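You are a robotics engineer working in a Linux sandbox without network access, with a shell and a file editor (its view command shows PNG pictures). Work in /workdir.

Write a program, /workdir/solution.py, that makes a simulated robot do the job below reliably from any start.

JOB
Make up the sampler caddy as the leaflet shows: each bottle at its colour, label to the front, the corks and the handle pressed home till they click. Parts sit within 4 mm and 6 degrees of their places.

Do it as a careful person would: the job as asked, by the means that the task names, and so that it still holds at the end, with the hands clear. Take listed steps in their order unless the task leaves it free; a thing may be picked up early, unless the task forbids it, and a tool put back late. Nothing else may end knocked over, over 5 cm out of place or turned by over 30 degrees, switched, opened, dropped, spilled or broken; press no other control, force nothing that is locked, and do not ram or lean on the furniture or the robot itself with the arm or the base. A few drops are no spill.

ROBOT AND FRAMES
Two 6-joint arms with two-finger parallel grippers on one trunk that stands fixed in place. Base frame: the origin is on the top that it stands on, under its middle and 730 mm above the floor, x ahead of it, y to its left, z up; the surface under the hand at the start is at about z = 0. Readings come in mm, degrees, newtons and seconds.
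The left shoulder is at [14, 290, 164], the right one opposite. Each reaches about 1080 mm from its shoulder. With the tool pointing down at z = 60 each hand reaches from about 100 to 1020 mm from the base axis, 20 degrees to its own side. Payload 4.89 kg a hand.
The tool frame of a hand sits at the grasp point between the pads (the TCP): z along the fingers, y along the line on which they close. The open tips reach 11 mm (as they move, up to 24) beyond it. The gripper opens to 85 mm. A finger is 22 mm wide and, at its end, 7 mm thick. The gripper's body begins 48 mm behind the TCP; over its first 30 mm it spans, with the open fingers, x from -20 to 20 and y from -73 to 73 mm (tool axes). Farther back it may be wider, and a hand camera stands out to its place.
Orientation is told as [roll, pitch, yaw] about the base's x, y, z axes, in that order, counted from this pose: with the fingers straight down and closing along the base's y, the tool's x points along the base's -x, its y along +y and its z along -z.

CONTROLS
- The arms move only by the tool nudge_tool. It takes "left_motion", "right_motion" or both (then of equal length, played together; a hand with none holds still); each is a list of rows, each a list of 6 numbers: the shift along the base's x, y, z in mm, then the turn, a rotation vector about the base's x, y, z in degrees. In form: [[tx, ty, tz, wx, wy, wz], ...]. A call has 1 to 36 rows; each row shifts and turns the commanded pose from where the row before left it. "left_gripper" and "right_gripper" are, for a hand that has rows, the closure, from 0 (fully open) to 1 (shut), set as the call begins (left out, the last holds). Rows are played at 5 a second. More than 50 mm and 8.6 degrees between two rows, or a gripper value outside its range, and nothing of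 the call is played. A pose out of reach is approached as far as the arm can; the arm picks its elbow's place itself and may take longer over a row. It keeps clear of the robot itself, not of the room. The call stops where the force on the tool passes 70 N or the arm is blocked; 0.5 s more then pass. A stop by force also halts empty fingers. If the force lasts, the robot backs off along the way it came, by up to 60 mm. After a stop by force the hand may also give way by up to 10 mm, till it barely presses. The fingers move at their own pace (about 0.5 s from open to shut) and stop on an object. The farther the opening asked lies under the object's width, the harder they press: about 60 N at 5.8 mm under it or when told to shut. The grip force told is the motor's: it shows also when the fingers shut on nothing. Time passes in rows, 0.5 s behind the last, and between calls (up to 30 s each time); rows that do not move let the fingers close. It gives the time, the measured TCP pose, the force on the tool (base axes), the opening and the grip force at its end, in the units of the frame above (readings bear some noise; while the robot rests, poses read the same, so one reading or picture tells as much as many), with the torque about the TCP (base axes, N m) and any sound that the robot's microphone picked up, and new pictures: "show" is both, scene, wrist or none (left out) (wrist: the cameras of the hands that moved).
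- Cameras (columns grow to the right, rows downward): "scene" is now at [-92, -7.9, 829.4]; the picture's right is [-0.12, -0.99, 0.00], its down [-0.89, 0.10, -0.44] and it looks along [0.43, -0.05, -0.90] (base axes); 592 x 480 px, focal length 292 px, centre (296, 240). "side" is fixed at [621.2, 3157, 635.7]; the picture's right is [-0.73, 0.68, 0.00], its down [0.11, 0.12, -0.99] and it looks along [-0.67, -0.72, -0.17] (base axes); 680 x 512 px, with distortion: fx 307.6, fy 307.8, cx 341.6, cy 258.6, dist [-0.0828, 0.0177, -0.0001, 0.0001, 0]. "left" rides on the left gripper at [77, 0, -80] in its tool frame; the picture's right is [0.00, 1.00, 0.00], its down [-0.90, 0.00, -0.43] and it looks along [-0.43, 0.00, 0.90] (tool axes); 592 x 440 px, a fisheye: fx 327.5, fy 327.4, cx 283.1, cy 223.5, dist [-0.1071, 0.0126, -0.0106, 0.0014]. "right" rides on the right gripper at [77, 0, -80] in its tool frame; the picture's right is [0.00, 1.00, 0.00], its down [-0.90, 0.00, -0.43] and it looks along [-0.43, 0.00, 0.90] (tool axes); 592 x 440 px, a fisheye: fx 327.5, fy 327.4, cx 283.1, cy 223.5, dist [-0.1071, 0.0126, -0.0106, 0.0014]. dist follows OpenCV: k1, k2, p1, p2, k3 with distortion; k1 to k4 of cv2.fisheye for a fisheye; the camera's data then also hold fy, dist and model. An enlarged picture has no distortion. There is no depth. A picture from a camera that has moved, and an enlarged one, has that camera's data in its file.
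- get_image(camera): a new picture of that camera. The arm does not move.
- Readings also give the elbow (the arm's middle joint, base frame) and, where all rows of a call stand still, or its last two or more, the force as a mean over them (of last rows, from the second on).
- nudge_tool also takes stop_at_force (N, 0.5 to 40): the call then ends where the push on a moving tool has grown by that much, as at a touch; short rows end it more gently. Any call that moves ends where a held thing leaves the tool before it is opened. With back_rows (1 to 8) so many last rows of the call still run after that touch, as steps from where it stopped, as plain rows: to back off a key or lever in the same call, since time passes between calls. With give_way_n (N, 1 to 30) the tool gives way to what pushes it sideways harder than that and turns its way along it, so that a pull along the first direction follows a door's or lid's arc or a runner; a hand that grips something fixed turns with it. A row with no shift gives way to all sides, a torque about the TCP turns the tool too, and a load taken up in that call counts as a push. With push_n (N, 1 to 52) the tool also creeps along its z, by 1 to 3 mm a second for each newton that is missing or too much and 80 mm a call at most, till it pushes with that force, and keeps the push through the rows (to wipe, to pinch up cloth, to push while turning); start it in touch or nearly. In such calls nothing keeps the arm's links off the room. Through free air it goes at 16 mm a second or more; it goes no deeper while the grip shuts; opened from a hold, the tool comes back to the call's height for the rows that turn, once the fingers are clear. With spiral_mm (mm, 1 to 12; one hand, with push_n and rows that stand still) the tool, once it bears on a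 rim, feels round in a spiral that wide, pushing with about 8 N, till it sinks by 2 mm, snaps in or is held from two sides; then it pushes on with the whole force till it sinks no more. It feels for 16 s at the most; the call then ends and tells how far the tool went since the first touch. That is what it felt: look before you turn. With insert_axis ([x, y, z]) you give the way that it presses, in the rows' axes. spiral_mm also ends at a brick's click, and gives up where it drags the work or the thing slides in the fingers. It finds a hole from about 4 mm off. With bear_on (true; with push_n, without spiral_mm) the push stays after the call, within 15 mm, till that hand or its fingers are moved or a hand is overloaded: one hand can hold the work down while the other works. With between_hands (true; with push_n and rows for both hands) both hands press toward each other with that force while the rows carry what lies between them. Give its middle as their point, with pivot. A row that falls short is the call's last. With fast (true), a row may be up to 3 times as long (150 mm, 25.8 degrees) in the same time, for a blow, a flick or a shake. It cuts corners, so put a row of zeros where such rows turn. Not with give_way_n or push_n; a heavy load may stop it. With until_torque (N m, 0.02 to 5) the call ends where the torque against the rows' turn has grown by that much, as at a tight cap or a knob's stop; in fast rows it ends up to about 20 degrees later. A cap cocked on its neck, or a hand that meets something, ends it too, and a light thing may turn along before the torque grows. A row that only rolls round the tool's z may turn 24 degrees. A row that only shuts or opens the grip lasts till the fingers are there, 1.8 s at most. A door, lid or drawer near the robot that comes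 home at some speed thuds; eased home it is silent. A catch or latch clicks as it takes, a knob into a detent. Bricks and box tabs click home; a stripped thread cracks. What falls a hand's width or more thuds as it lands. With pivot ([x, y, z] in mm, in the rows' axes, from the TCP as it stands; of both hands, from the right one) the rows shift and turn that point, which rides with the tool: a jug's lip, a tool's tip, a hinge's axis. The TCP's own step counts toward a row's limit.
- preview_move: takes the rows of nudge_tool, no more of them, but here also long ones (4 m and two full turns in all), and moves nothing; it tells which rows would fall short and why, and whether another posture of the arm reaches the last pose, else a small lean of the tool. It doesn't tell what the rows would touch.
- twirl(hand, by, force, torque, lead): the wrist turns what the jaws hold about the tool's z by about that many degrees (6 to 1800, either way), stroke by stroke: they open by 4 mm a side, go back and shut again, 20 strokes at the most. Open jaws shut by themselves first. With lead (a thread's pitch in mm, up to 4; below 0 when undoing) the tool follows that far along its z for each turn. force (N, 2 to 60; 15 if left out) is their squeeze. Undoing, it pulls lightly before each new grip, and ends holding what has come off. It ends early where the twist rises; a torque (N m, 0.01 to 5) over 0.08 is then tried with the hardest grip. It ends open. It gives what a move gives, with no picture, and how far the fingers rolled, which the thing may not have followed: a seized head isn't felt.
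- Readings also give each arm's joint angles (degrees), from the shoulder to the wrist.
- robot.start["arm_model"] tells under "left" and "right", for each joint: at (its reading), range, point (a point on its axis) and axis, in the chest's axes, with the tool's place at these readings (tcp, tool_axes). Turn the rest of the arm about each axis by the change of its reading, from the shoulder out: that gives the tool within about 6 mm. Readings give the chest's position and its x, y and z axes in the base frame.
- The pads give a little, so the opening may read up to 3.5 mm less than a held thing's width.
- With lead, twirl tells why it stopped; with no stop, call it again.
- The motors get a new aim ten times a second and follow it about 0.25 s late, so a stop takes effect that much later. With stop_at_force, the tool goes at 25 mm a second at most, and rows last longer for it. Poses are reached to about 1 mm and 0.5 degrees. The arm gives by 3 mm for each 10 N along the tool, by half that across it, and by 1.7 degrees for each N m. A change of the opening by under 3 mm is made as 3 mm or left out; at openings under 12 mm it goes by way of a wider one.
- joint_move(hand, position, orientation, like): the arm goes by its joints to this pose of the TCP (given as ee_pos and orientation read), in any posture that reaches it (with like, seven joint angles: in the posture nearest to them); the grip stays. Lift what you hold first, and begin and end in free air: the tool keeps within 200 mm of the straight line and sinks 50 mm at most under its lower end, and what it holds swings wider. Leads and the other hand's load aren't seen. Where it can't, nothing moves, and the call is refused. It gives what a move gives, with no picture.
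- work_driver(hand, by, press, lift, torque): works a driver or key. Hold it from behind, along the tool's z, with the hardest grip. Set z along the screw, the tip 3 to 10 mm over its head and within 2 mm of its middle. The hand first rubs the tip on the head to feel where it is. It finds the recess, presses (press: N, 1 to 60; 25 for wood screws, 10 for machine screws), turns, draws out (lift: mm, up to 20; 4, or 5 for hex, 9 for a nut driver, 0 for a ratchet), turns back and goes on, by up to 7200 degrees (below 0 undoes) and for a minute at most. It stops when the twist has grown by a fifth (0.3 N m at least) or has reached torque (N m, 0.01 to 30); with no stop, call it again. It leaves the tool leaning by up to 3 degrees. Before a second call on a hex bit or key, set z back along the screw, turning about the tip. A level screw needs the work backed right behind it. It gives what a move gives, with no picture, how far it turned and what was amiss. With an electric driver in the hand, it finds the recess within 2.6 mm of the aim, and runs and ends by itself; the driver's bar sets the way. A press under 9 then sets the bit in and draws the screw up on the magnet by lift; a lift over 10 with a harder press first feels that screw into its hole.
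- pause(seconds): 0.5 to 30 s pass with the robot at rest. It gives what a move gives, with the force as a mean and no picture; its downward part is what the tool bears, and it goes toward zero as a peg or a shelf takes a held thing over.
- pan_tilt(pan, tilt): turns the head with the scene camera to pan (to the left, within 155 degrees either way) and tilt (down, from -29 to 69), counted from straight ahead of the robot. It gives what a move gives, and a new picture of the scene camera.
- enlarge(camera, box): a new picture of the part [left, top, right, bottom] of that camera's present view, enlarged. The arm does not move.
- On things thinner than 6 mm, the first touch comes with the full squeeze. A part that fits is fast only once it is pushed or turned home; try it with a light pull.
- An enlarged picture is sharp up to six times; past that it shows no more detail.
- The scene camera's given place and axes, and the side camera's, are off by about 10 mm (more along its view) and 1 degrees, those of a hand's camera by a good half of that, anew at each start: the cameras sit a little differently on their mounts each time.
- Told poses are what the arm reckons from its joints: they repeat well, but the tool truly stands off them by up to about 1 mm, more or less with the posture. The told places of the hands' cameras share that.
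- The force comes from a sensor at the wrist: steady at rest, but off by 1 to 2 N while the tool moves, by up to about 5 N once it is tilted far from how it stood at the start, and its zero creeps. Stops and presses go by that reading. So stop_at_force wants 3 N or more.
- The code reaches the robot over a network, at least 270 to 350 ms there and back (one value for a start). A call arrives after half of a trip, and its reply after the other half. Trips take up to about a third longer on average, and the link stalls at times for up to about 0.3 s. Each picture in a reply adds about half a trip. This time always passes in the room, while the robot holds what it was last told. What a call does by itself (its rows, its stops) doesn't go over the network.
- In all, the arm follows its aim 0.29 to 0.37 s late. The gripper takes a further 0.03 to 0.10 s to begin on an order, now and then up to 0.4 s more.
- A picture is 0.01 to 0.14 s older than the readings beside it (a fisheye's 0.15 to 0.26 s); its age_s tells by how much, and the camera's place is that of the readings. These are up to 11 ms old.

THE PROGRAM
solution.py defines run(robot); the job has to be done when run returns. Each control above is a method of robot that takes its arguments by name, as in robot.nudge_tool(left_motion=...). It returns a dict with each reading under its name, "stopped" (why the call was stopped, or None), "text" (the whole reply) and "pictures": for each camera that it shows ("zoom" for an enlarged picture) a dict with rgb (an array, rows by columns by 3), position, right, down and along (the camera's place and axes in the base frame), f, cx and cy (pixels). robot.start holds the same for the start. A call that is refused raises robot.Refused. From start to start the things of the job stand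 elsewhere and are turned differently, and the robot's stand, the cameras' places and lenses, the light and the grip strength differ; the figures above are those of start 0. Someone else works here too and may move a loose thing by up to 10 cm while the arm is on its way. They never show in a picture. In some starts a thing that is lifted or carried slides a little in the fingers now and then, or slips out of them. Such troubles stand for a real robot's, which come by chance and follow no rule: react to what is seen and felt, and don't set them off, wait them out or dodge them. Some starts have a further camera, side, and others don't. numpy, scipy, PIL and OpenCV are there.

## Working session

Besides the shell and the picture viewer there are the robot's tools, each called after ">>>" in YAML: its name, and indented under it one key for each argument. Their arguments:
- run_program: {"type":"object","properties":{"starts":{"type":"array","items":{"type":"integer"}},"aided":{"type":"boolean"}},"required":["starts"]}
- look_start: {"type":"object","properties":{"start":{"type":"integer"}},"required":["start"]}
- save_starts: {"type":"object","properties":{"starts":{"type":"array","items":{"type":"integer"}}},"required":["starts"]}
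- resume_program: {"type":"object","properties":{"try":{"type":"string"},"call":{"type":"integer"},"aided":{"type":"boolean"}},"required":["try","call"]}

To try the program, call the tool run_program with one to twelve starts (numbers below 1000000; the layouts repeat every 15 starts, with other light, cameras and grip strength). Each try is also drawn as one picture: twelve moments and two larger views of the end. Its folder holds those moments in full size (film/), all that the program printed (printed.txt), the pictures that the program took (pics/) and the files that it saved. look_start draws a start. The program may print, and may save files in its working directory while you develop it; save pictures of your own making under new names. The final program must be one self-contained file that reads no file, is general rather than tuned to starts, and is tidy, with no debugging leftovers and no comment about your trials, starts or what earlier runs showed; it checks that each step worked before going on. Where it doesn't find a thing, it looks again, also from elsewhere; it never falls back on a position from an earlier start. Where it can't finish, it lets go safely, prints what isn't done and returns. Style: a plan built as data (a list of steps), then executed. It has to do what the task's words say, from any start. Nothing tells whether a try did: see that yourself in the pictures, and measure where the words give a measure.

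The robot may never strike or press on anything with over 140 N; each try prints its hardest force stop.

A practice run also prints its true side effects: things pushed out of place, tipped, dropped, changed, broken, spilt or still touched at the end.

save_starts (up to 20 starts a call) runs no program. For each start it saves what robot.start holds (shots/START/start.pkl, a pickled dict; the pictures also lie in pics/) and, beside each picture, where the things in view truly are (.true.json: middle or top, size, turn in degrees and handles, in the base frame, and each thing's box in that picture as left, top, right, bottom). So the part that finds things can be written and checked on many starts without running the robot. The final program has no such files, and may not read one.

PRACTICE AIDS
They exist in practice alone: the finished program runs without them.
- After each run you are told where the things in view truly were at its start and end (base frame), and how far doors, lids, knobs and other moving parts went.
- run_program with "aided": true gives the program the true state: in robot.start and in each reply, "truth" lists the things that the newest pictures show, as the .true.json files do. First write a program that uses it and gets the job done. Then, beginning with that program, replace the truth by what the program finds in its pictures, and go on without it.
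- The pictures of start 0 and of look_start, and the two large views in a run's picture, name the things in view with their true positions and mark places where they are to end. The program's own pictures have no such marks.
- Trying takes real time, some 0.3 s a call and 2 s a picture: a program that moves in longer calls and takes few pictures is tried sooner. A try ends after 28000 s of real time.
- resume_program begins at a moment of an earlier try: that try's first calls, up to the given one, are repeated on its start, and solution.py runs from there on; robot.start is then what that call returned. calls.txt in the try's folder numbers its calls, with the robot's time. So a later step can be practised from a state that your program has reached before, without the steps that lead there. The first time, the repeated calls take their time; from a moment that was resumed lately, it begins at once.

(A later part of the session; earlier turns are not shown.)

>>> run_program:
  starts: [135,136,137,139,141,143,145,148]
  aided: true

```text
start 135: the program ran to its end; ended at 1691 s after 1070 calls; force stops 0; side effects: none; picture: runs/024_start135/film.png
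truly, at the start (base frame, mm): sampler caddy middle [359.0, -108.0, 56.0], turned -66.0 degrees; caddy divider middle [246.0, -324.0, 37.0], turned -93.0 degrees; caddy divider middle [243.0, -384.0, 37.0], turned -93.0 degrees; caddy divider middle [240.0, -444.0, 37.0], turned -93.0 degrees; lemon sampler bottle middle [350.0, 147.0, 76.0], turned -91.0 degrees; melon sampler bottle middle [357.0, 289.0, 76.0], turned -99.0 degrees; pistachio sampler bottle middle [346.0, 75.0, 76.0], turned -87.0 degrees; aniseed sampler bottle middle [353.0, 218.0, 76.0], turned -95.0 degrees; neck yoke middle [326.0, -388.0, 19.0], turned -93.0 degrees; wood topped cork middle [245.0, 154.0, 23.0], turned -93.0 degrees; wood topped cork middle [252.0, 290.0, 23.0], turned -93.0 degrees; wood topped cork middle [241.0, 86.0, 23.0], turned -93.0 degrees; wood topped cork middle [248.0, 222.0, 23.0], turned -93.0 degrees; caddy handle middle [408.0, -392.0, 61.0], turned -93.0 degrees; lemon print tea towel middle [573.0, 284.0, 18.0], its own corners [[666.0, 299.0, 1.0], [541.0, 397.0, 1.0], [508.0, 147.0, 1.0], [712.0, 265.0, 1.0]], 31% lying open; sampler leaflet middle [581.0, -79.0, 133.0], turned -92.0 degrees
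truly, at the end (base frame, mm): sampler caddy middle [359.0, -108.0, 56.0], turned -66.0 degrees; caddy divider middle [246.0, -324.0, 37.0], turned -93.0 degrees; caddy divider middle [154.0, -335.0, 3.0], turned -90.0 degrees; caddy divider middle [240.0, -444.0, 37.0], turned -93.0 degrees; lemon sampler bottle middle [350.0, 147.0, 76.0], turned -91.0 degrees; melon sampler bottle middle [357.0, 289.0, 76.0], turned -99.0 degrees; pistachio sampler bottle middle [346.0, 75.0, 76.0], turned -87.0 degrees; aniseed sampler bottle middle [353.0, 218.0, 76.0], turned -95.0 degrees; neck yoke middle [326.0, -388.0, 19.0], turned -93.0 degrees; wood topped cork middle [245.0, 154.0, 23.0], turned -93.0 degrees; wood topped cork middle [252.0, 290.0, 23.0], turned -93.0 degrees; wood topped cork middle [241.0, 86.0, 23.0], turned -93.0 degrees; wood topped cork middle [248.0, 222.0, 23.0], turned -93.0 degrees; caddy handle middle [408.0, -392.0, 61.0], turned -93.0 degrees
Not done: fit the divider at -47 mm; fit the divider at 0 mm; fit the divider at 47 mm; fit the bott

start 136: the program ran to its end; ended at 873 s after 366 calls; force stops 0; side effects: none; picture: runs/024_start136/film.png
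truly, at the start (base frame, mm): sampler caddy middle [375.0, -27.0, 56.0], turned -50.0 degrees; caddy divider middle [290.0, -236.0, 37.0], turned -87.0 degrees; caddy divider middle [293.0, -296.0, 37.0], turned -87.0 degrees; caddy divider middle [296.0, -356.0, 37.0], turned -87.0 degrees; lemon sampler bottle middle [344.0, 241.0, 76.0], turned -92.0 degrees; melon sampler bottle middle [366.0, 391.0, 76.0], turned -15.0 degrees; pistachio sampler bottle middle [339.0, 170.0, 76.0], turned -88.0 degrees; aniseed sampler bottle middle [349.0, 312.0, 76.0], turned -96.0 degrees; neck yoke middle [375.0, -292.0, 19.0], turned -87.0 degrees; wood topped cork middle [239.0, 249.0, 23.0], turned -94.0 degrees; wood topped cork middle [235.0, 181.0, 23.0], turned -94.0 degrees; wood topped cork middle [244.0, 317.0, 23.0], turned -94.0 degrees; caddy handle middle [457.0, -288.0, 61.0], turned -87.0 degrees; lemon print tea towel middle [554.0, 402.0, 18.0], its own corners [[645.0, 426.0, 1.0], [511.0, 511.0, 1.0], [503.0, 259.0, 1.0], [694.0, 397.0, 1.0]], 31% lying open; sampler leaflet middle [616.0, -32.0, 133.0], turned -88.0 degrees; yoke board middle [367.0, -292.0, 14.0], turned -87.0 degrees
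truly, at the end (base frame, mm): sampler caddy middle [374.0, -29.0, 56.0], turned -51.0 degrees; caddy divider middle [345.0, 8.0, 37.0], turned -50.0 degrees; caddy divider middle [374.0, -28.0, 37.0], turned -51.0 degrees; caddy divider middle [403.0, -66.0, 37.0], turned -51.0 degrees; lemon sampler bottle middle [329.0, 27.0, 76.0], turned -51.0 degrees; melon sampler bottle middle [359.0, -11.0, 76.0], turned -48.0 degrees; pistachio sampler bottle middle [389.0, -46.0, 76.0], turned -51.0 degrees; aniseed sampler bottle middle [419.0, -83.0, 76.0], turned -51.0 degrees; neck yoke middle [375.0, -292.0, 19.0], turned -87.0 degrees; wood topped cork middle [239.0, 249.0, 23.0], turned -94.0 degrees; wood topped cork middle [248.0, 385.0, 23.0], turned -94.0 degrees; wood topped cork middle [233.0, 182.0, 23.0], turned -93.0 degrees; wood topped cork middle [243.0, 317.0, 23.0], turned -94.0 degrees; caddy handle middle [457.0, -288.0, 61.0], turned -87.0 degrees
The caddy is made up.

start 137: the program ran to its end; ended at 2447 s after 981 calls; force stops 0; side effects: none; picture: runs/024_start137/film.png
truly, at the start (base frame, mm): sampler caddy middle [320.0, -89.0, 56.0], turned 58.0 degrees; caddy divider middle [236.0, -319.0, 37.0], turned -96.0 degrees; caddy divider middle [230.0, -379.0, 37.0], turned -96.0 degrees; caddy divider middle [224.0, -439.0, 37.0], turned -96.0 degrees; lemon sampler bottle middle [380.0, 190.0, 76.0], turned -83.0 degrees; melon sampler bottle middle [369.0, 332.0, 76.0], turned -91.0 degrees; pistachio sampler bottle middle [401.0, 102.0, 76.0], turned 38.0 degrees; aniseed sampler bottle middle [386.0, 251.0, 76.0], turned 92.0 degrees; neck yoke middle [313.0, -388.0, 19.0], turned -96.0 degrees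; wood topped cork middle [275.0, 183.0, 23.0], turned -85.0 degrees; wood topped cork middle [264.0, 319.0, 23.0], turned -85.0 degrees; wood topped cork middle [281.0, 115.0, 23.0], turned -85.0 degrees; wood topped cork middle [270.0, 251.0, 23.0], turned -85.0 degrees; caddy handle middle [394.0, -396.0, 61.0], turned -96.0 degrees; lemon print tea towel middle [581.0, 290.0, 18.0], its own corners [[674.0, 301.0, 1.0], [552.0, 404.0, 1.0], [511.0, 154.0, 1.0], [718.0, 266.0, 1.0]], 31% lying open; sampler leaflet middle [582.0, -133.0, 133.0], turned -95.0 degrees
truly, at the end (base frame, mm): sampler caddy middle [316.0, -89.0, 56.0], turned 60.0 degrees; caddy divider middle [292.0, -129.0, 37.0], turned -120.0 degrees; caddy divider middle [221.0, 93.0, 8.0], turned 4.0 degrees; lemon sampler bottle middle [386.0, 193.0, 76.0], turned -75.0 degrees; melon sampler bottle middle [369.0, 333.0, 76.0], turned -92.0 degrees; pistachio sampler bottle middle [400.0, 103.0, 76.0], turned 37.0 degrees; aniseed sampler bottle middle [386.0, 252.0, 76.0], turned 91.0 degrees; neck yoke middle [312.0, -388.0, 19.0], turned -96.0 degrees; wood topped cork middle [275.0, 184.0, 23.0], turned -86.0 degrees; wood topped cork middle [265.0, 320.0, 23.0], turned -86.0 degrees; wood topped cork middle [281.0, 117.0, 23.0], turned -86.0 degrees; wood topped cork middle [270.0, 252.0, 23.0], turned -86.0 degrees
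Not done: fit the divider at 0 mm; fit the divider at 47 mm; fit the bottle at -71 mm; fit the bottl

start 139: the program ran to its end; ended at 3108 s after 1188 calls; force stops 0; side effects: none; picture: runs/024_start139/film.png
truly, at the start (base frame, mm): sampler caddy middle [331.0, -24.0, 56.0], turned -136.0 degrees; caddy divider middle [252.0, -255.0, 37.0], turned -95.0 degrees; caddy divider middle [247.0, -314.0, 37.0], turned -95.0 degrees; caddy divider middle [241.0, -374.0, 37.0], turned -95.0 degrees; lemon sampler bottle middle [373.0, 233.0, 76.0], turned -95.0 degrees; melon sampler bottle middle [390.0, 375.0, 76.0], turned -103.0 degrees; pistachio sampler bottle middle [365.0, 162.0, 76.0], turned -91.0 degrees; aniseed sampler bottle middle [381.0, 304.0, 76.0], turned -99.0 degrees; neck yoke middle [329.0, -322.0, 19.0], turned -95.0 degrees; wood topped cork middle [269.0, 247.0, 23.0], turned -97.0 degrees; wood topped cork middle [285.0, 382.0, 23.0], turned -97.0 degrees; wood topped cork middle [261.0, 179.0, 23.0], turned -97.0 degrees; wood topped cork middle [277.0, 314.0, 23.0], turned -97.0 degrees; caddy handle middle [411.0, -329.0, 61.0], turned -95.0 degrees; sampler leaflet middle [604.0, -60.0, 133.0], turned -96.0 degrees; lemon print tea towel middle [604.0, 340.0, 18.0], its own corners [[697.0, 351.0, 1.0], [576.0, 454.0, 1.0], [533.0, 205.0, 1.0], [741.0, 315.0, 1.0]], 31% lying open
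truly, at the end (base frame, mm): sampler caddy middle [332.0, -27.0, 56.0], turned -136.0 degrees; caddy divider middle [298.0, -60.0, 37.0], turned -136.0 degrees; caddy divider middle [365.0, 5.0, 37.0], turned 44.0 degrees; caddy divider middle [331.0, -27.0, 37.0], turned -136.0 degrees; lemon sampler bottle middle [382.0, 22.0, 76.0], turned -136.0 degrees; melon sampler bottle middle [265.0, 279.0, 49.0], turned -113.0 degrees; pistachio sampler bottle middle [365.0, 162.0, 76.0], turned -91.0 degrees; aniseed sampler bottle middle [381.0, 304.0, 76.0], turned -100.0 degrees; neck yoke middle [329.0, -322.0, 19.0], turned -95.0 degrees; wood topped cork middle [268.0, 246.0, 23.0], turned -97.0 degrees; wood topped cork middle [285.0, 382.0, 23.0], turned -97.0 degrees; wood topped cork middle [261.0, 179.0, 23.0], turned -97.0 degrees; wood topped cork middle [276.0, 315.0, 23.0], turned -94.0 degrees; caddy handle middle [411.0, -329.0, 61.0], turned -95.0 degrees
Not done: fit the bottle at -24 mm; fit the bottle at 24 mm; fit the bottle at 71 mm

start 141: the program ran to its end; ended at 3777 s after 1454 calls; force stops 0; side effects: none; picture: runs/024_start141/film.png
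truly, at the start (base frame, mm): sampler caddy middle [287.0, -57.0, 56.0], turned 135.0 degrees; caddy divider middle [237.0, -312.0, 37.0], turned -75.0 degrees; caddy divider middle [252.0, -370.0, 37.0], turned -75.0 degrees; caddy divider middle [267.0, -428.0, 37.0], turned -75.0 degrees; lemon sampler bottle middle [191.0, 169.0, 76.0], turned -73.0 degrees; melon sampler bottle middle [169.0, 322.0, 76.0], turned 106.0 degrees; pistachio sampler bottle middle [224.0, 110.0, 76.0], turned -73.0 degrees; aniseed sampler bottle middle [172.0, 238.0, 76.0], turned -77.0 degrees; neck yoke middle [332.0, -349.0, 19.0], turned -75.0 degrees; wood topped cork middle [89.0, 144.0, 23.0], turned -75.0 degrees; wood topped cork middle [54.0, 276.0, 23.0], turned -75.0 degrees; wood topped cork middle [106.0, 78.0, 23.0], turned -75.0 degrees; wood topped cork middle [71.0, 210.0, 23.0], turned -75.0 degrees; caddy handle middle [412.0, -329.0, 61.0], turned -75.0 degrees; sampler leaflet middle [513.0, -60.0, 133.0], turned -71.0 degrees; yoke board middle [325.0, -351.0, 14.0], turned -75.0 degrees
truly, at the end (base frame, mm): sampler caddy middle [287.0, -57.0, 56.0], turned 135.0 degrees; caddy divider middle [321.0, -90.0, 37.0], turned 135.0 degrees; caddy divider middle [287.0, -57.0, 37.0], turned -46.0 degrees; caddy divider middle [492.0, -385.0, 3.0], turned -67.0 degrees; lemon sampler bottle middle [191.0, 169.0, 76.0], turned -73.0 degrees; melon sampler bottle middle [168.0, 324.0, 76.0], turned 101.0 degrees; pistachio sampler bottle middle [224.0, 110.0, 76.0], turned -73.0 degrees; aniseed sampler bottle middle [172.0, 238.0, 76.0], turned -77.0 degrees; neck yoke middle [332.0, -349.0, 19.0], turned -75.0 degrees; wood topped cork middle [89.0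, 144.0, 23.0], turned -75.0 degrees; wood topped cork middle [106.0, 78.0, 23.0], turned -75.0 degrees; wood topped cork middle [71.0, 210.0, 23.0], turned -75.0 degrees; caddy handle middle [411.0, -328.0, 61.0], turned -75.0 degrees
Not done: fit the divider at 47 mm; fit the bottle at -71 mm; fit the bottle at -24 mm; fit the bott

start 143: the program ran to its end; ended at 1308 s after 577 calls; force stops 0; side effects: none; picture: runs/024_start143/film.png
truly, at the start (base frame, mm): sampler caddy middle [284.0, -93.0, 56.0], turned 167.0 degrees; caddy divider middle [234.0, -311.0, 37.0], turned -77.0 degrees; caddy divider middle [247.0, -370.0, 37.0], turned -77.0 degrees; caddy divider middle [260.0, -428.0, 37.0], turned -77.0 degrees; lemon sampler bottle middle [215.0, 162.0, 76.0], turned -80.0 degrees; melon sampler bottle middle [195.0, 304.0, 76.0], turned -88.0 degrees; pistachio sampler bottle middle [225.0, 92.0, 76.0], turned -76.0 degrees; aniseed sampler bottle middle [185.0, 233.0, 76.0], turned -56.0 degrees; neck yoke middle [328.0, -351.0, 19.0], turned -77.0 degrees; wood topped cork middle [111.0, 150.0, 23.0], turned -82.0 degrees; wood topped cork middle [92.0, 284.0, 23.0], turned -82.0 degrees; wood topped cork middle [120.0, 82.0, 23.0], turned -82.0 degrees; wood topped cork middle [101.0, 217.0, 23.0], turned -82.0 degrees; caddy handle middle [408.0, -333.0, 61.0], turned -77.0 degrees; sampler leaflet middle [518.0, -42.0, 133.0], turned -75.0 degrees; yoke board middle [320.0, -353.0, 14.0], turned -77.0 degrees
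truly, at the end (base frame, mm): sampler caddy middle [217.0, -24.0, 56.0], turned 170.0 degrees; caddy divider middle [171.0, -16.0, 37.0], turned -10.0 degrees; caddy divider middle [263.0, -33.0, 37.0], turned -10.0 degrees; caddy divider middle [217.0, -23.0, 37.0], turned -10.0 degrees; lemon sampler bottle middle [287.0, -38.0, 76.0], turned 170.0 degrees; melon sampler bottle middle [241.0, -29.0, 76.0], turned 169.0 degrees; pistachio sampler bottle middle [195.0, -20.0, 76.0], turned 170.0 degrees; aniseed sampler bottle middle [148.0, -11.0, 76.0], turned 172.0 degrees; neck yoke middle [326.0, -352.0, 19.0], turned -77.0 degrees; wood topped cork middle [110.0, 150.0, 23.0], turned -83.0 degrees; wood topped cork middle [92.0, 284.0, 23.0], turned -82.0 degrees; wood topped cork middle [120.0, 82.0, 23.0], turned -82.0 degrees; wood topped cork middle [101.0, 217.0, 23.0], turned -82.0 degrees; caddy handle middle [405.0, -333.0, 61.0], turned -77.0 degrees
The caddy is made up.

start 145: the program ran to its end; ended at 857 s after 369 calls; force stops 0; side effects: none; picture: runs/024_start145/film.png
truly, at the start (base frame, mm): sampler caddy middle [369.0, -74.0, 56.0], turned -166.0 degrees; caddy divider middle [306.0, -310.0, 37.0], turned -85.0 degrees; caddy divider middle [312.0, -369.0, 37.0], turned -85.0 degrees; caddy divider middle [317.0, -429.0, 37.0], turned -85.0 degrees; lemon sampler bottle middle [332.0, 170.0, 76.0], turned -95.0 degrees; melon sampler bottle middle [350.0, 311.0, 76.0], turned -103.0 degrees; pistachio sampler bottle middle [323.0, 99.0, 76.0], turned -91.0 degrees; aniseed sampler bottle middle [341.0, 240.0, 76.0], turned -99.0 degrees; neck yoke middle [395.0, -362.0, 19.0], turned -85.0 degrees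; wood topped cork middle [228.0, 185.0, 23.0], turned -97.0 degrees; wood topped cork middle [246.0, 320.0, 23.0], turned -97.0 degrees; wood topped cork middle [220.0, 117.0, 23.0], turned -97.0 degrees; wood topped cork middle [237.0, 252.0, 23.0], turned -97.0 degrees; caddy handle middle [476.0, -354.0, 61.0], turned -85.0 degrees; sampler leaflet middle [616.0, -89.0, 133.0], turned -81.0 degrees; lemon print tea towel middle [545.0, 339.0, 18.0], its own corners [[635.0, 366.0, 1.0], [497.0, 446.0, 1.0], [500.0, 194.0, 1.0], [685.0, 339.0, 1.0]], 31% lying open
truly, at the end (base frame, mm): sampler caddy middle [368.0, -75.0, 56.0], turned -167.0 degrees; caddy divider middle [413.0, -65.0, 37.0], turned 13.0 degrees; caddy divider middle [367.0, -76.0, 37.0], turned 13.0 degrees; caddy divider middle [322.0, -87.0, 37.0], turned 13.0 degrees; lemon sampler bottle middle [437.0, -59.0, 76.0], turned -167.0 degrees; melon sampler bottle middle [390.0, -71.0, 76.0], turned -167.0 degrees; pistachio sampler bottle middle [345.0, -81.0, 76.0], turned -167.0 degrees; aniseed sampler bottle middle [299.0, -91.0, 76.0], turned -166.0 degrees; neck yoke middle [394.0, -362.0, 19.0], turned -85.0 degrees; wood topped cork middle [228.0, 185.0, 23.0], turned -97.0 degrees; wood topped cork middle [246.0, 319.0, 23.0], turned -97.0 degrees; wood topped cork middle [220.0, 117.0, 23.0], turned -97.0 degrees; wood topped cork middle [237.0, 252.0, 23.0], turned -97.0 degrees; caddy handle middle [476.0, -354.0, 61.0], turned -85.0 degrees
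The caddy is made up.

start 148: the program ran to its end; ended at 3195 s after 1226 calls; force stops 0; side effects: none; picture: runs/024_start148/film.png
truly, at the start (base frame, mm): sampler caddy middle [341.0, -61.0, 56.0], turned -163.0 degrees; caddy divider middle [302.0, -207.0, 37.0], turned -83.0 degrees; caddy divider middle [310.0, -266.0, 37.0], turned -83.0 degrees; caddy divider middle [317.0, -326.0, 37.0], turned -83.0 degrees; lemon sampler bottle middle [318.0, 294.0, 76.0], turned -80.0 degrees; melon sampler bottle middle [298.0, 435.0, 76.0], turned -88.0 degrees; pistachio sampler bottle middle [328.0, 223.0, 76.0], turned -76.0 degrees; aniseed sampler bottle middle [308.0, 365.0, 76.0], turned -84.0 degrees; neck yoke middle [392.0, -256.0, 19.0], turned -83.0 degrees; wood topped cork middle [214.0, 281.0, 23.0], turned -82.0 degrees; wood topped cork middle [194.0, 415.0, 23.0], turned -82.0 degrees; wood topped cork middle [223.0, 213.0, 23.0], turned -82.0 degrees; wood topped cork middle [204.0, 348.0, 23.0], turned -82.0 degrees; caddy handle middle [473.0, -246.0, 61.0], turned -83.0 degrees; folded blue t-shirt middle [222.0, 841.0, 52.0], turned -83.0 degrees; folded blue t-shirt middle [223.0, 836.0, 31.0], turned -82.0 degrees
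truly, at the end (base frame, mm): sampler caddy middle [342.0, -62.0, 56.0], turned -162.0 degrees; caddy divider middle [342.0, -63.0, 37.0], turned 18.0 degrees; caddy divider middle [387.0, -48.0, 37.0], turned 18.0 degrees; caddy divider middle [297.0, -77.0, 37.0], turned -162.0 degrees; lemon sampler bottle middle [241.0, 81.0, 68.0], turned -60.0 degrees; melon sampler bottle middle [298.0, 435.0, 76.0], turned -88.0 degrees; pistachio sampler bottle middle [329.0, 223.0, 76.0], turned -81.0 degrees; aniseed sampler bottle middle [308.0, 365.0, 76.0], turned -84.0 degrees; neck yoke middle [347.0, -244.0, 40.0], turned -60.0 degrees; wood topped cork middle [214.0, 281.0, 23.0], turned -82.0 degrees; wood topped cork middle [194.0, 415.0, 23.0], turned -82.0 degrees; wood topped cork middle [223.0, 213.0, 23.0], turned -82.0 degrees; wood topped cork middle [204.0, 348.0, 23.0], turned -82.0 degrees; caddy handle middle [463.0, -188.0, 69.0], turned -82.0 degrees
Not done: fit the bottle at -71 mm; fit the bottle at -24 mm; fit the bottle at 24 mm; fit the bottl
```

```bash
cd /workdir && ls && wc -l src/*.py
```

```text
__pycache__
build.py
c1.py
c2.py
c3.py
dev.py
devhooks.py
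dr.py
e1.py
e2.py
e3.py
ed.py
f1.py
f2.py
f3.py
f4.py
f5.py
g1.py
g2.py
g3.py
g4.py
g5.py
g6.py
h1.py
h2.py
h3.py
h4.py
h5.py
h6.py
h7.py
k1.py
k2.py
k3.py
k4.py
k5.py
k6.py
kit.py
l1.py
m1.py
m10.py
m11.py
m12.py
m2.py
m3.py
m4.py
m5.py
m6.py
m7.py
m8.py
m9.py
mont.py
n1.py
n2.py
n3.py
old
pf.sh
pics
plot.py
pr.sh
runs
shots
solution.py
src
start0
sv.py
t.py
t1.py
t2.py
t3.py
tmp
un.py
x_drop.py
x_fumble.py
x_fumble2.py
x_quiet.py
  185 src/10_geometry.py
  243 src/20_vision.py
  221 src/30_parts.py
  282 src/40_hand.py
  170 src/50_find.py
   89 src/52_hunt.py
  345 src/55_scene.py
  384 src/60_job.py
 1919 total
```

```bash
cd /workdir && cat src/60_job.py
```

```text
# ---------------------------------------------------------------- the job

CORK_SEAT, HANDLE_SEAT = FLOOR + BOTTLE_HEIGHT - STEM + 1.5, POST + YOKE_THICK - PIN + 1
PLAN = [
    ("find_caddy",), ("take_stock",), ("read_colours",),
    *[("fit", "divider", x, FLOOR) for x in (-PITCH, 0, PITCH)],
    *[("fit", "bottle", x, FLOOR) for x in CELLS],
    ("fit", "yoke", 0, POST),
    *[(action, "cork", x, CORK_SEAT) for x in CELLS for action in ("fit", "press")],
    ("fit", "handle", 0, HANDLE_SEAT), ("press", "handle", 0, HANDLE_SEAT),
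]
TRIES, DETOUR, HOPELESS = 10, 14, 45


def backed_off(pose, distance):
    return shifted(pose, -distance * pose[:3, 2])


def awkwardness(tool):
    """A cost for a tool that leans far, or whose fingers do not close level."""
    if tool[2, 2] > -0.4 or abs(tool[2, 1]) > 0.6:
        return np.inf
    return 10 * max(0, 0.75 + tool[2, 2]) + (tool[2, 1] / 0.25) ** 2


def resemblance(tool, failed):
    """A cost for a grip that closes along the same line as one that has failed, more if it leans alike too."""
    distance, angle = apart(tool, failed)
    return (distance < 45 and abs(tool[:3, 1] @ failed[:3, 1]) > 0.93) * (3 + 3 * (angle < 25))


def standing_grips(kind):
    width, tips, yaws = kind.grip
    for yaw, pitch in itertools.product(yaws, (0, 15, 25, 35, -15)):
        axes, lean = pointing_down(yaw, pitch), np.sin(np.radians(pitch))
        end = turn(EZ, yaw) @ (-9 * lean, 0, tips + 11 * abs(lean))
        cost = (pitch / 22) ** 2 + (pitch < 0) * 0.5 + (kind is BOTTLE) * ((yaw - 90) / 25) ** 2
        yield cost, frame(end - fingertip(width) * axes[:, 2], axes), width


def fallen_grips(kind):
    for (closing, width, point, beyond), angle, sign in itertools.product(kind.pinches, range(5, 360, 10), (1, -1)):
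        along = turn(closing, angle) @ (EX if closing[2] else EZ)
        axes = np.column_stack([np.cross(sign * closing, along), sign * closing, along])
        yield 0, frame(point + (beyond - fingertip(width)) * along, axes), width


def grips(part):
    """The ways to take a part as it rests: (cost, the tool's pose in the part's frame, the width between the pads)."""
    floor = part.ground()
    for cost, grip, width in (standing_grips if part.stands() else fallen_grips)(part.kind):
        tool = part.pose @ grip
        if awkwardness(tool) < np.inf:
            tips = apply(tool, lattice((-11, 11), (-width / 2 - 14, width / 2 + 14), (fingertip(width),)))
            raised = shifted(tool, (0, 0, max(0, floor - tips[:, 2].min())))
            yield cost + awkwardness(tool), inverse(part.pose) @ raised, width


def open_width(part, width):
    return width + (24 if part.stands() else 14)


def sits(part, bottom):
    """Whether a held part that has come to bear is down in its seat, whether or not it has slid in the fingers."""
    foot, as_taken = part.world()[2, 3], part.world()[2, 3] + part.slid()
    return as_taken > bottom - 3 and (foot < bottom + 3 or as_taken < WALL - 10)


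class Job(Scene):
    """The steps of the plan. Each checks its own result and raises Fault if it has to be tried again."""

    def __init__(self, robot):
        super().__init__(robot)
        self.failed_grips, self.setbacks = [], (Fault, robot.Refused, ValueError, cv2.error)

    def clash(self, hand, tool, opening, part):
        """A cost for the hand or the wrist coming too near to the table or to other parts."""
        shape = gripper_shape(opening)
        shape.solid((20, -28, -115), (102, 28, -60))
        shape.solid((-45, -45, -290), (45, 45, -110))
        points = np.vstack([other.points() for other in self.parts if other is not part])
        wrist = hand.wrist_points(tool)
        gap = min(shape.distance(apply(inverse(tool), points)).min(), apply(tool, HAND_CORNERS[4:])[:, 2].min() - BOARD,
                  min(np.linalg.norm(points - wrist[:, None], axis=2).min(), wrist[0, 2] - BOARD) - WRIST_RADIUS)
        return max(0, 7 - gap) ** 2 / 3 + 10 * (gap <= 0)

    def resting_places(self, part):
        """Poses, each with a cost, in which a part could be left on the bare table; standing is best."""
        if part.kind is HANDLE:
            return [(0, part.home)]
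        others = np.vstack([other.points()[:, :2] for other in self.parts if other is not part])
        bases = np.array([hand.base[:2] for hand in self.hands])
        room = 40 + np.abs(part.shape.points[:, :2]).max()
        spots = [spot for spot in self.bare if 95 < spot[0] < 400 and np.linalg.norm(bases - spot, axis=1).min() > 240
                 and np.linalg.norm(others - spot, axis=1).min() > room]
        spots.sort(key=lambda spot: np.linalg.norm(spot - (240, 80)))
        stances = [(0, np.eye(4))] + [(10, stance) for stance in part.kind.halfway if not part.stands()]
        return [(cost, upright(*spot, 0, yaw) @ stance) for spot in spots[:12:3] for yaw in AROUND
                for cost, stance in stances]

    def ways_to(self, goals, hand, part, grip, width):
        """The goals that the hand can bring a part to with this grip, each with a cost."""
        for cost, goal in goals:
            end = goal @ grip
            cost += awkwardness(end) + (part.kind is CORK) * (end[:3, 1] @ self.caddy.pose[:3, 0]) ** 2
            if cost < HOPELESS:
                cost += hand.strain(end) + hand.strain(shifted(end, (0, 0, 50)))
            if cost < HOPELESS:
                cost += self.clash(hand, end, width + 10, part)
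            if cost < HOPELESS:
                yield cost, goal

    def options(self, part, goals):
        """The ways to take a part to one of the goals, the cheapest first: (cost, hand, grip, width, goal)."""
        goals, options = [(cost, goal @ flip) for cost, goal in goals for flip in part.kind.flips], []
        for hand, (cost, grip, width) in itertools.product(self.hands, list(grips(part))):
            tool = part.pose @ grip
            spin = hand.posture(tool)[5]
            cost += hand.handicap + hand.strain(tool) + hand.strain(backed_off(tool, 55))
            cost += sum(resemblance(tool, failed) for failed in self.failed_grips)
            if cost < HOPELESS:
                cost += self.clash(hand, tool, open_width(part, width), part)
                cost += abs(hand.posture(hand.pose)[5] - spin) / 600
                ways = [(cost + extra + abs(hand.posture(goal @ grip)[5] - spin) / 400, hand, grip, width, goal)
                        for extra, goal in self.ways_to(goals, hand, part, grip, width)]
                options += sorted(ways, key=lambda option: option[0])[:2]
        return sorted(options, key=lambda option: option[0])

    def ranked(self, part, seats):
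        """Easy ways straight to a seat; then the hard ones, among those that lead to a place for a new grip."""
        direct = self.options(part, [(0, seat) for seat in seats])
        yield from (option for option in direct if option[0] <= DETOUR)
        detours = self.options(part, [(DETOUR + cost, pose) for cost, pose in self.resting_places(part)])
        yield from sorted((option for option in direct + detours if option[0] > DETOUR), key=lambda option: option[0])

    def choose(self, part, seats):
        """The hand, grip, width and goal that suit the arm best, and that the robot says it can reach."""
        asked = []
        for cost, hand, grip, width, goal in self.ranked(part, seats):
            if asked.count(hand) < 20:
                asked.append(hand)
                self.use(hand)
                tool, load = part.pose @ grip, apply(inverse(grip), part.shape.points)
                way = hand.route(hand.aim, backed_off(tool, 55))[::3] + [tool] * 2 + hand.route(tool, goal @ grip, load)
                if hand.reaches(way):
                    print('choose', part.name, round(cost, 2), hand.name, width, 'lean %.0f %.0f' % (angle_between(tool[:3, 2], -EZ), angle_between((goal @ grip)[:3, 2], -EZ)), goal[:3, 3])  # dev
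                    return hand, grip, width, goal
        self.hand.get_ready()
        self.lose(part, "is out of reach")

    def give_up_grip(self, part, why):
        self.hand.move(backed_off(self.hand.aim, 40))
        self.lose(part, why)

    def pick(self, part, seats):
        """Take a part, if it can be done so that it goes straight to one of the seats. Gives the goal chosen."""
        hand, grip, width, goal = self.choose(part, seats)
        if not hand.calibrated:
            self.calibrate(hand)
        self.failed_grips.append(part.pose @ grip)
        if not hand.approach(backed_off(part.pose @ grip, 55), open_width(part, width)):
            self.give_up_grip(part, "has something in the way")
        reach, needed = (6, 0.65) if part.stands() else (3, 0.45)
        if not self.fit_resting(hand.look(part.points(), 20), part, reach, needed):
            self.lose(part, "is not where it was")
        tool = part.pose @ grip
        if not hand.creep([(backed_off(tool, 10), 5), (tool, 5 if part.stands() else 2), (tool, 5)], 6):
            if apart(hand.pose, tool)[0] > (2 if part.stands() else 4):
                self.give_up_grip(part, "has something in the way")
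            hand.rise(1)
        hand.fingers(0)
        if abs(hand.opening - width) > 2.5:
            self.refuted.append((part.name, part.middle()))
            hand.fingers(open_width(part, width))
            self.give_up_grip(part, "was missed by the fingers")
        self.failed_grips.pop()
        error = untwist(inverse(hand.pose) @ tool)
        print('  grasp error', error, hand.opening, hand.reply[hand.name + '_grip_force'], hand.force)  # dev
        error[[1, 3] if part.kind is BOTTLE and part.stands() else [1, 3, 5]] = 0
        flip = max(part.kind.flips, key=lambda flip: (goal @ flip)[2, 2])
        part.home, part.width = part.pose @ flip, width
        part.hold(hand, twist(error) @ inverse(grip) @ flip)
        part.taken = part.pose
        hand.heard.clear()
        return goal @ flip

    def check_hold(self, part):
        if abs(part.hand.opening - part.width) > 3:
            part.leave(part.world())
            self.lose(part, "has slipped out")

    def release(self, part, pose):
        hand = part.hand
        hand.fingers(part.width + 10)
        part.leave(pose)
        hand.move(backed_off(hand.aim, 45), 20)

    def set_down(self, part):
        """Leave the held part on the table, to be looked at and taken afresh."""
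        hand, grip = part.hand, inverse(part.pose)
        ways = sorted(self.ways_to(self.resting_places(part), hand, part, grip, part.width), key=lambda way: way[0])
        goal = next((goal for _, goal in ways[:20] if hand.reaches(hand.route(hand.aim, goal @ grip))), part.home)
        print('  set down', part.name, goal[:3, 3], [round(w[0], 1) for w in ways[:3]])  # dev
        if hand.approach(shifted(goal @ grip, (0, 0, 35)), lift=25):
            self.check_hold(part)
            self.fit_held(hand.look(part.points(), 20), part, True)
            stages = [(25, 4), (6, 4), (-8 - part.slid(), 1.5)]
            hand.creep([(shifted(goal, (0, 0, height)) @ inverse(part.pose), step) for height, step in stages], 4)
        self.check_hold(part)
        print('  down at', row(goal, part.world()), hand.force)  # dev
        if part.world()[2, 3] > goal[2, 3] + 20:
            self.bare = [spot for spot in self.bare if np.linalg.norm(spot - goal[:2, 3]) > 50]
            raise Fault(f"something is in the way where the {part.name} was to be set down")
        self.release(part, part.world())
        part.missing = True

    def carrying(self, part, seat, height):
        """The tool pose that holds the part over its seat with its foot at this height."""
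        goal = self.caddy.pose @ seat
        return shifted(goal, (0, 0, height - goal[2, 3])) @ inverse(part.pose)

    def bring(self, part, seat, lift, knocked):
        """Carry the part over the caddy, to where the camera sees both, and check on both."""
        hand = part.hand

        def worth(tool):
            seen = Sight(hand, tool, hand.lens).visible(self.caddy, self.known())[1]
            return min(seen.sum(), 170) - 0.3 * apart(tool, above)[0] - 20 * hand.strain(tool)

        for _ in range(3):
            above = self.carrying(part, seat, hand.clearance)
            offsets = lattice((0, -40, 40), (0, -55, 55), (0,)) @ turn(EZ, heading(above[:3, 0])).T
            poses = [shifted(above, offset) for offset in offsets]
            hand.travel_to_any(sorted(poses, key=worth, reverse=True), lift=lift)
            self.check_hold(part)
            view, lift = hand.look(np.vstack([self.caddy.points(), part.points()]), 15), 0
            self.fit_held(view, part, knocked)
            if self.track_caddy(view, 8):
                return
            self.caddy.missing = True
            self.regain_caddy()
        raise Fault("the caddy cannot be made out")

    def insert(self, part, seat, attempt):
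        """Lower the held part into its seat. True if it comes to bear there and nowhere higher."""
        hand, kind, bottom = part.hand, part.kind, seat[2, 3]
        clear_of_post = shifted(seat, seat[:3, 3] * (-0.035 * (kind is BOTTLE), 0, 0))
        arrived = hand.approach(self.carrying(part, clear_of_post, kind.entry + 14))
        self.check_hold(part)
        cell = apply(self.caddy.pose @ upright(seat[0, 3], 0, 40), lattice((-45, 45), (-30, 30), (0,)))
        view = hand.look(np.vstack([part.points(), cell]), 15)
        self.fit_held(view, part)
        if not arrived or kind in (DIVIDER, BOTTLE) and not self.track_caddy(view, 2, ()):
            return False
        hand.settle(self.carrying(part, seat, kind.entry + 5))
        heights = [(kind.entry - 6, 1.5), (min(kind.entry - 7, bottom + 5), 5), (bottom - 4 - part.slid(), 1.5)]
        hand.creep([(self.carrying(part, seat, height), step) for height, step in heights], 4.5)
        print('  depth %.1f' % (part.world()[2, 3] - bottom), hand.force)  # dev
        self.check_hold(part)
        if not sits(part, bottom):
            self.fit_held(hand.look(np.vstack([part.points(), cell]), 15), part)
        rim = POST - 1.5 if kind is HANDLE and attempt < 3 else kind.entry + 1.5
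        if not sits(part, bottom) and bottom < part.world()[2, 3] < rim:
            hand.push(8, 4, spiral_mm=4.5 if attempt == 2 and kind is not HANDLE else 2.5)
            print('  SPIRAL %.1f' % (part.world()[2, 3] - bottom), hand.force)  # dev
            if bottom + 3 < part.world()[2, 3] < kind.entry - 8:
                hand.creep([(shifted(hand.aim, (0, 0, bottom - 4 - part.world()[2, 3] - part.slid())), 2)], 4.5)
                print('  depth after %.1f' % (part.world()[2, 3] - bottom), hand.force)  # dev
        self.check_hold(part)
        return sits(part, bottom)

    def put(self, part, seat):
        """Seat the held part, let go, and look whether it has stayed."""
        hand, entry = part.hand, part.kind.entry
        for attempt in range(5 if part.kind is HANDLE else 3):
            self.bring(part, seat, max(5, entry + 8 - part.world()[2, 3]) if attempt else 25, attempt > 0)
            if self.insert(part, seat, attempt):
                break
        else:
            hand.rise(entry + 8 - part.world()[2, 3])
            raise Fault(f"the {part.name} does not go in")
        self.release(part, self.caddy.pose @ seat)
        part.seat, part.clicked = seat, hand.heard_click()
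        view = hand.look(self.caddy.points(), 15)
        self.caddy.missing = not self.track_caddy(view, 3)
        print('  tint %.2f' % tint_shown(view, part, self.known()))  # dev
        if tint_shown(view, part, self.known()) < 0.12:
            part.seat = None
            self.lose(part, "is not seen in its seat")

    def nearest_seat(self, pose, part, slot):
        seats = [slot @ upright(0, 0, 0, spin) for spin in part.kind.symmetry]
        return min(seats, key=lambda seat: apart(pose, self.caddy.pose @ seat)[1])

    def fit(self, name, x, z):
        """Put a part into its slot in the caddy, unless it has dropped right into it."""
        def off_seat(pose):
            return apart(pose, self.caddy.pose @ self.nearest_seat(pose, part, slot))

        name, slot = self.bottle_for[x] if name == "bottle" else name, upright(x, 0, z)
        self.regain_caddy()
        part = self.fetch(name)
        if part.blank and part.stands():
            self.find_front(part)
        if np.less(off_seat(part.pose), (3, 16 if part.kind is CORK else 5)).all():
            part.seat = self.nearest_seat(part.pose, part, slot)
        else:
            seats = [self.caddy.pose @ slot @ upright(0, 0, 0, spin) for spin in part.kind.symmetry if not part.blank]
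            goal = self.pick(part, seats)
            if off_seat(goal)[0] > 20:
                raise Fault(f"the {name} has to be set down and taken afresh")
            self.put(part, self.nearest_seat(goal, part, slot))
        self.mind_shoulders()
        for hand in self.hands:
            hand.clearance = max(hand.clearance, z + part.kind.height + 15)

    def press(self, name, x, z):
        """Push a seated part home with the shut fingers, harder each time, till it clicks."""
        part = next(part for part in self.parts if part.seat is not None and np.allclose(part.seat[:3, 3], (x, 0, z)))
        if part.clicked:
            return
        self.regain_caddy()
        hand, top = self.hand, apply(part.pose, (0, 0, part.kind.height + fingertip(0)))
        yaws = heading(-hand.pose[:3, 0]) + np.array([0, 90, -90, 180])
        hand.travel_to_any([frame(top + 14 * EZ, pointing_down(yaw)) for yaw in yaws], 0)
        tool = frame(top, hand.aim[:3, :3])
        hand.heard.clear()
        touched = not hand.creep([(shifted(tool, (0, 0, 5)), 4), (shifted(tool, (0, 0, -6)), 2)], 4)
        print('  touch %.1f' % (hand.pose[2, 3] - top[2]), hand.heard)  # dev
        for force in (22, 38, 52, 52):
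            if touched and not hand.heard_click():
                hand.push(force, 4)
                print('  push', force, '%.1f' % (hand.pose[2, 3] - top[2]), hand.heard)  # dev
        hand.move(shifted(tool, (0, 0, 20)), 10)
        part.clicked = hand.heard_click()
        if not part.clicked:
            self.caddy.missing = True
            raise Fault(f"the {name} did not click")

    def empty_hand(self):
        part = self.hand and self.hand.load
        if part:
            self.hand.fingers(0)
            with contextlib.suppress(Fault):
                self.check_hold(part)
            if not part.missing:
                self.set_down(part)

    def perform(self, step):
        for _ in range(TRIES):
            try:
                self.empty_hand()
                getattr(self, step[0])(*step[1:])
                return True
            except self.setbacks as fault:
                print(f"{describe(step)}: {fault}")
        return False

    def withdraw(self):
        """Let go of what is still held, as low as it gets, and take the hands away."""
        for hand in self.hands:
            with contextlib.suppress(*self.setbacks):
                if hand.load:
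                    self.use(hand)
                    self.empty_hand()
            with contextlib.suppress(*self.setbacks):
                if hand.load:
                    hand.creep([(shifted(hand.aim, (0, 0, -hand.load.points()[:, 2].min() - 8)), 4)], 4)
                    self.release(hand.load, hand.load.world())
                if hand is self.hand:
                    hand.get_ready()


def describe(step):
    return step[0].replace("_", " ") + (f" the {step[1]} at {step[2]:.0f} mm" if step[1:] else "")


def run(robot):
    job = Job(robot)
    done = len(list(itertools.takewhile(job.perform, PLAN)))
    job.withdraw()
    print("Not done: " + "; ".join(map(describe, PLAN[done:])) if PLAN[done:] else "The caddy is made up.")
```

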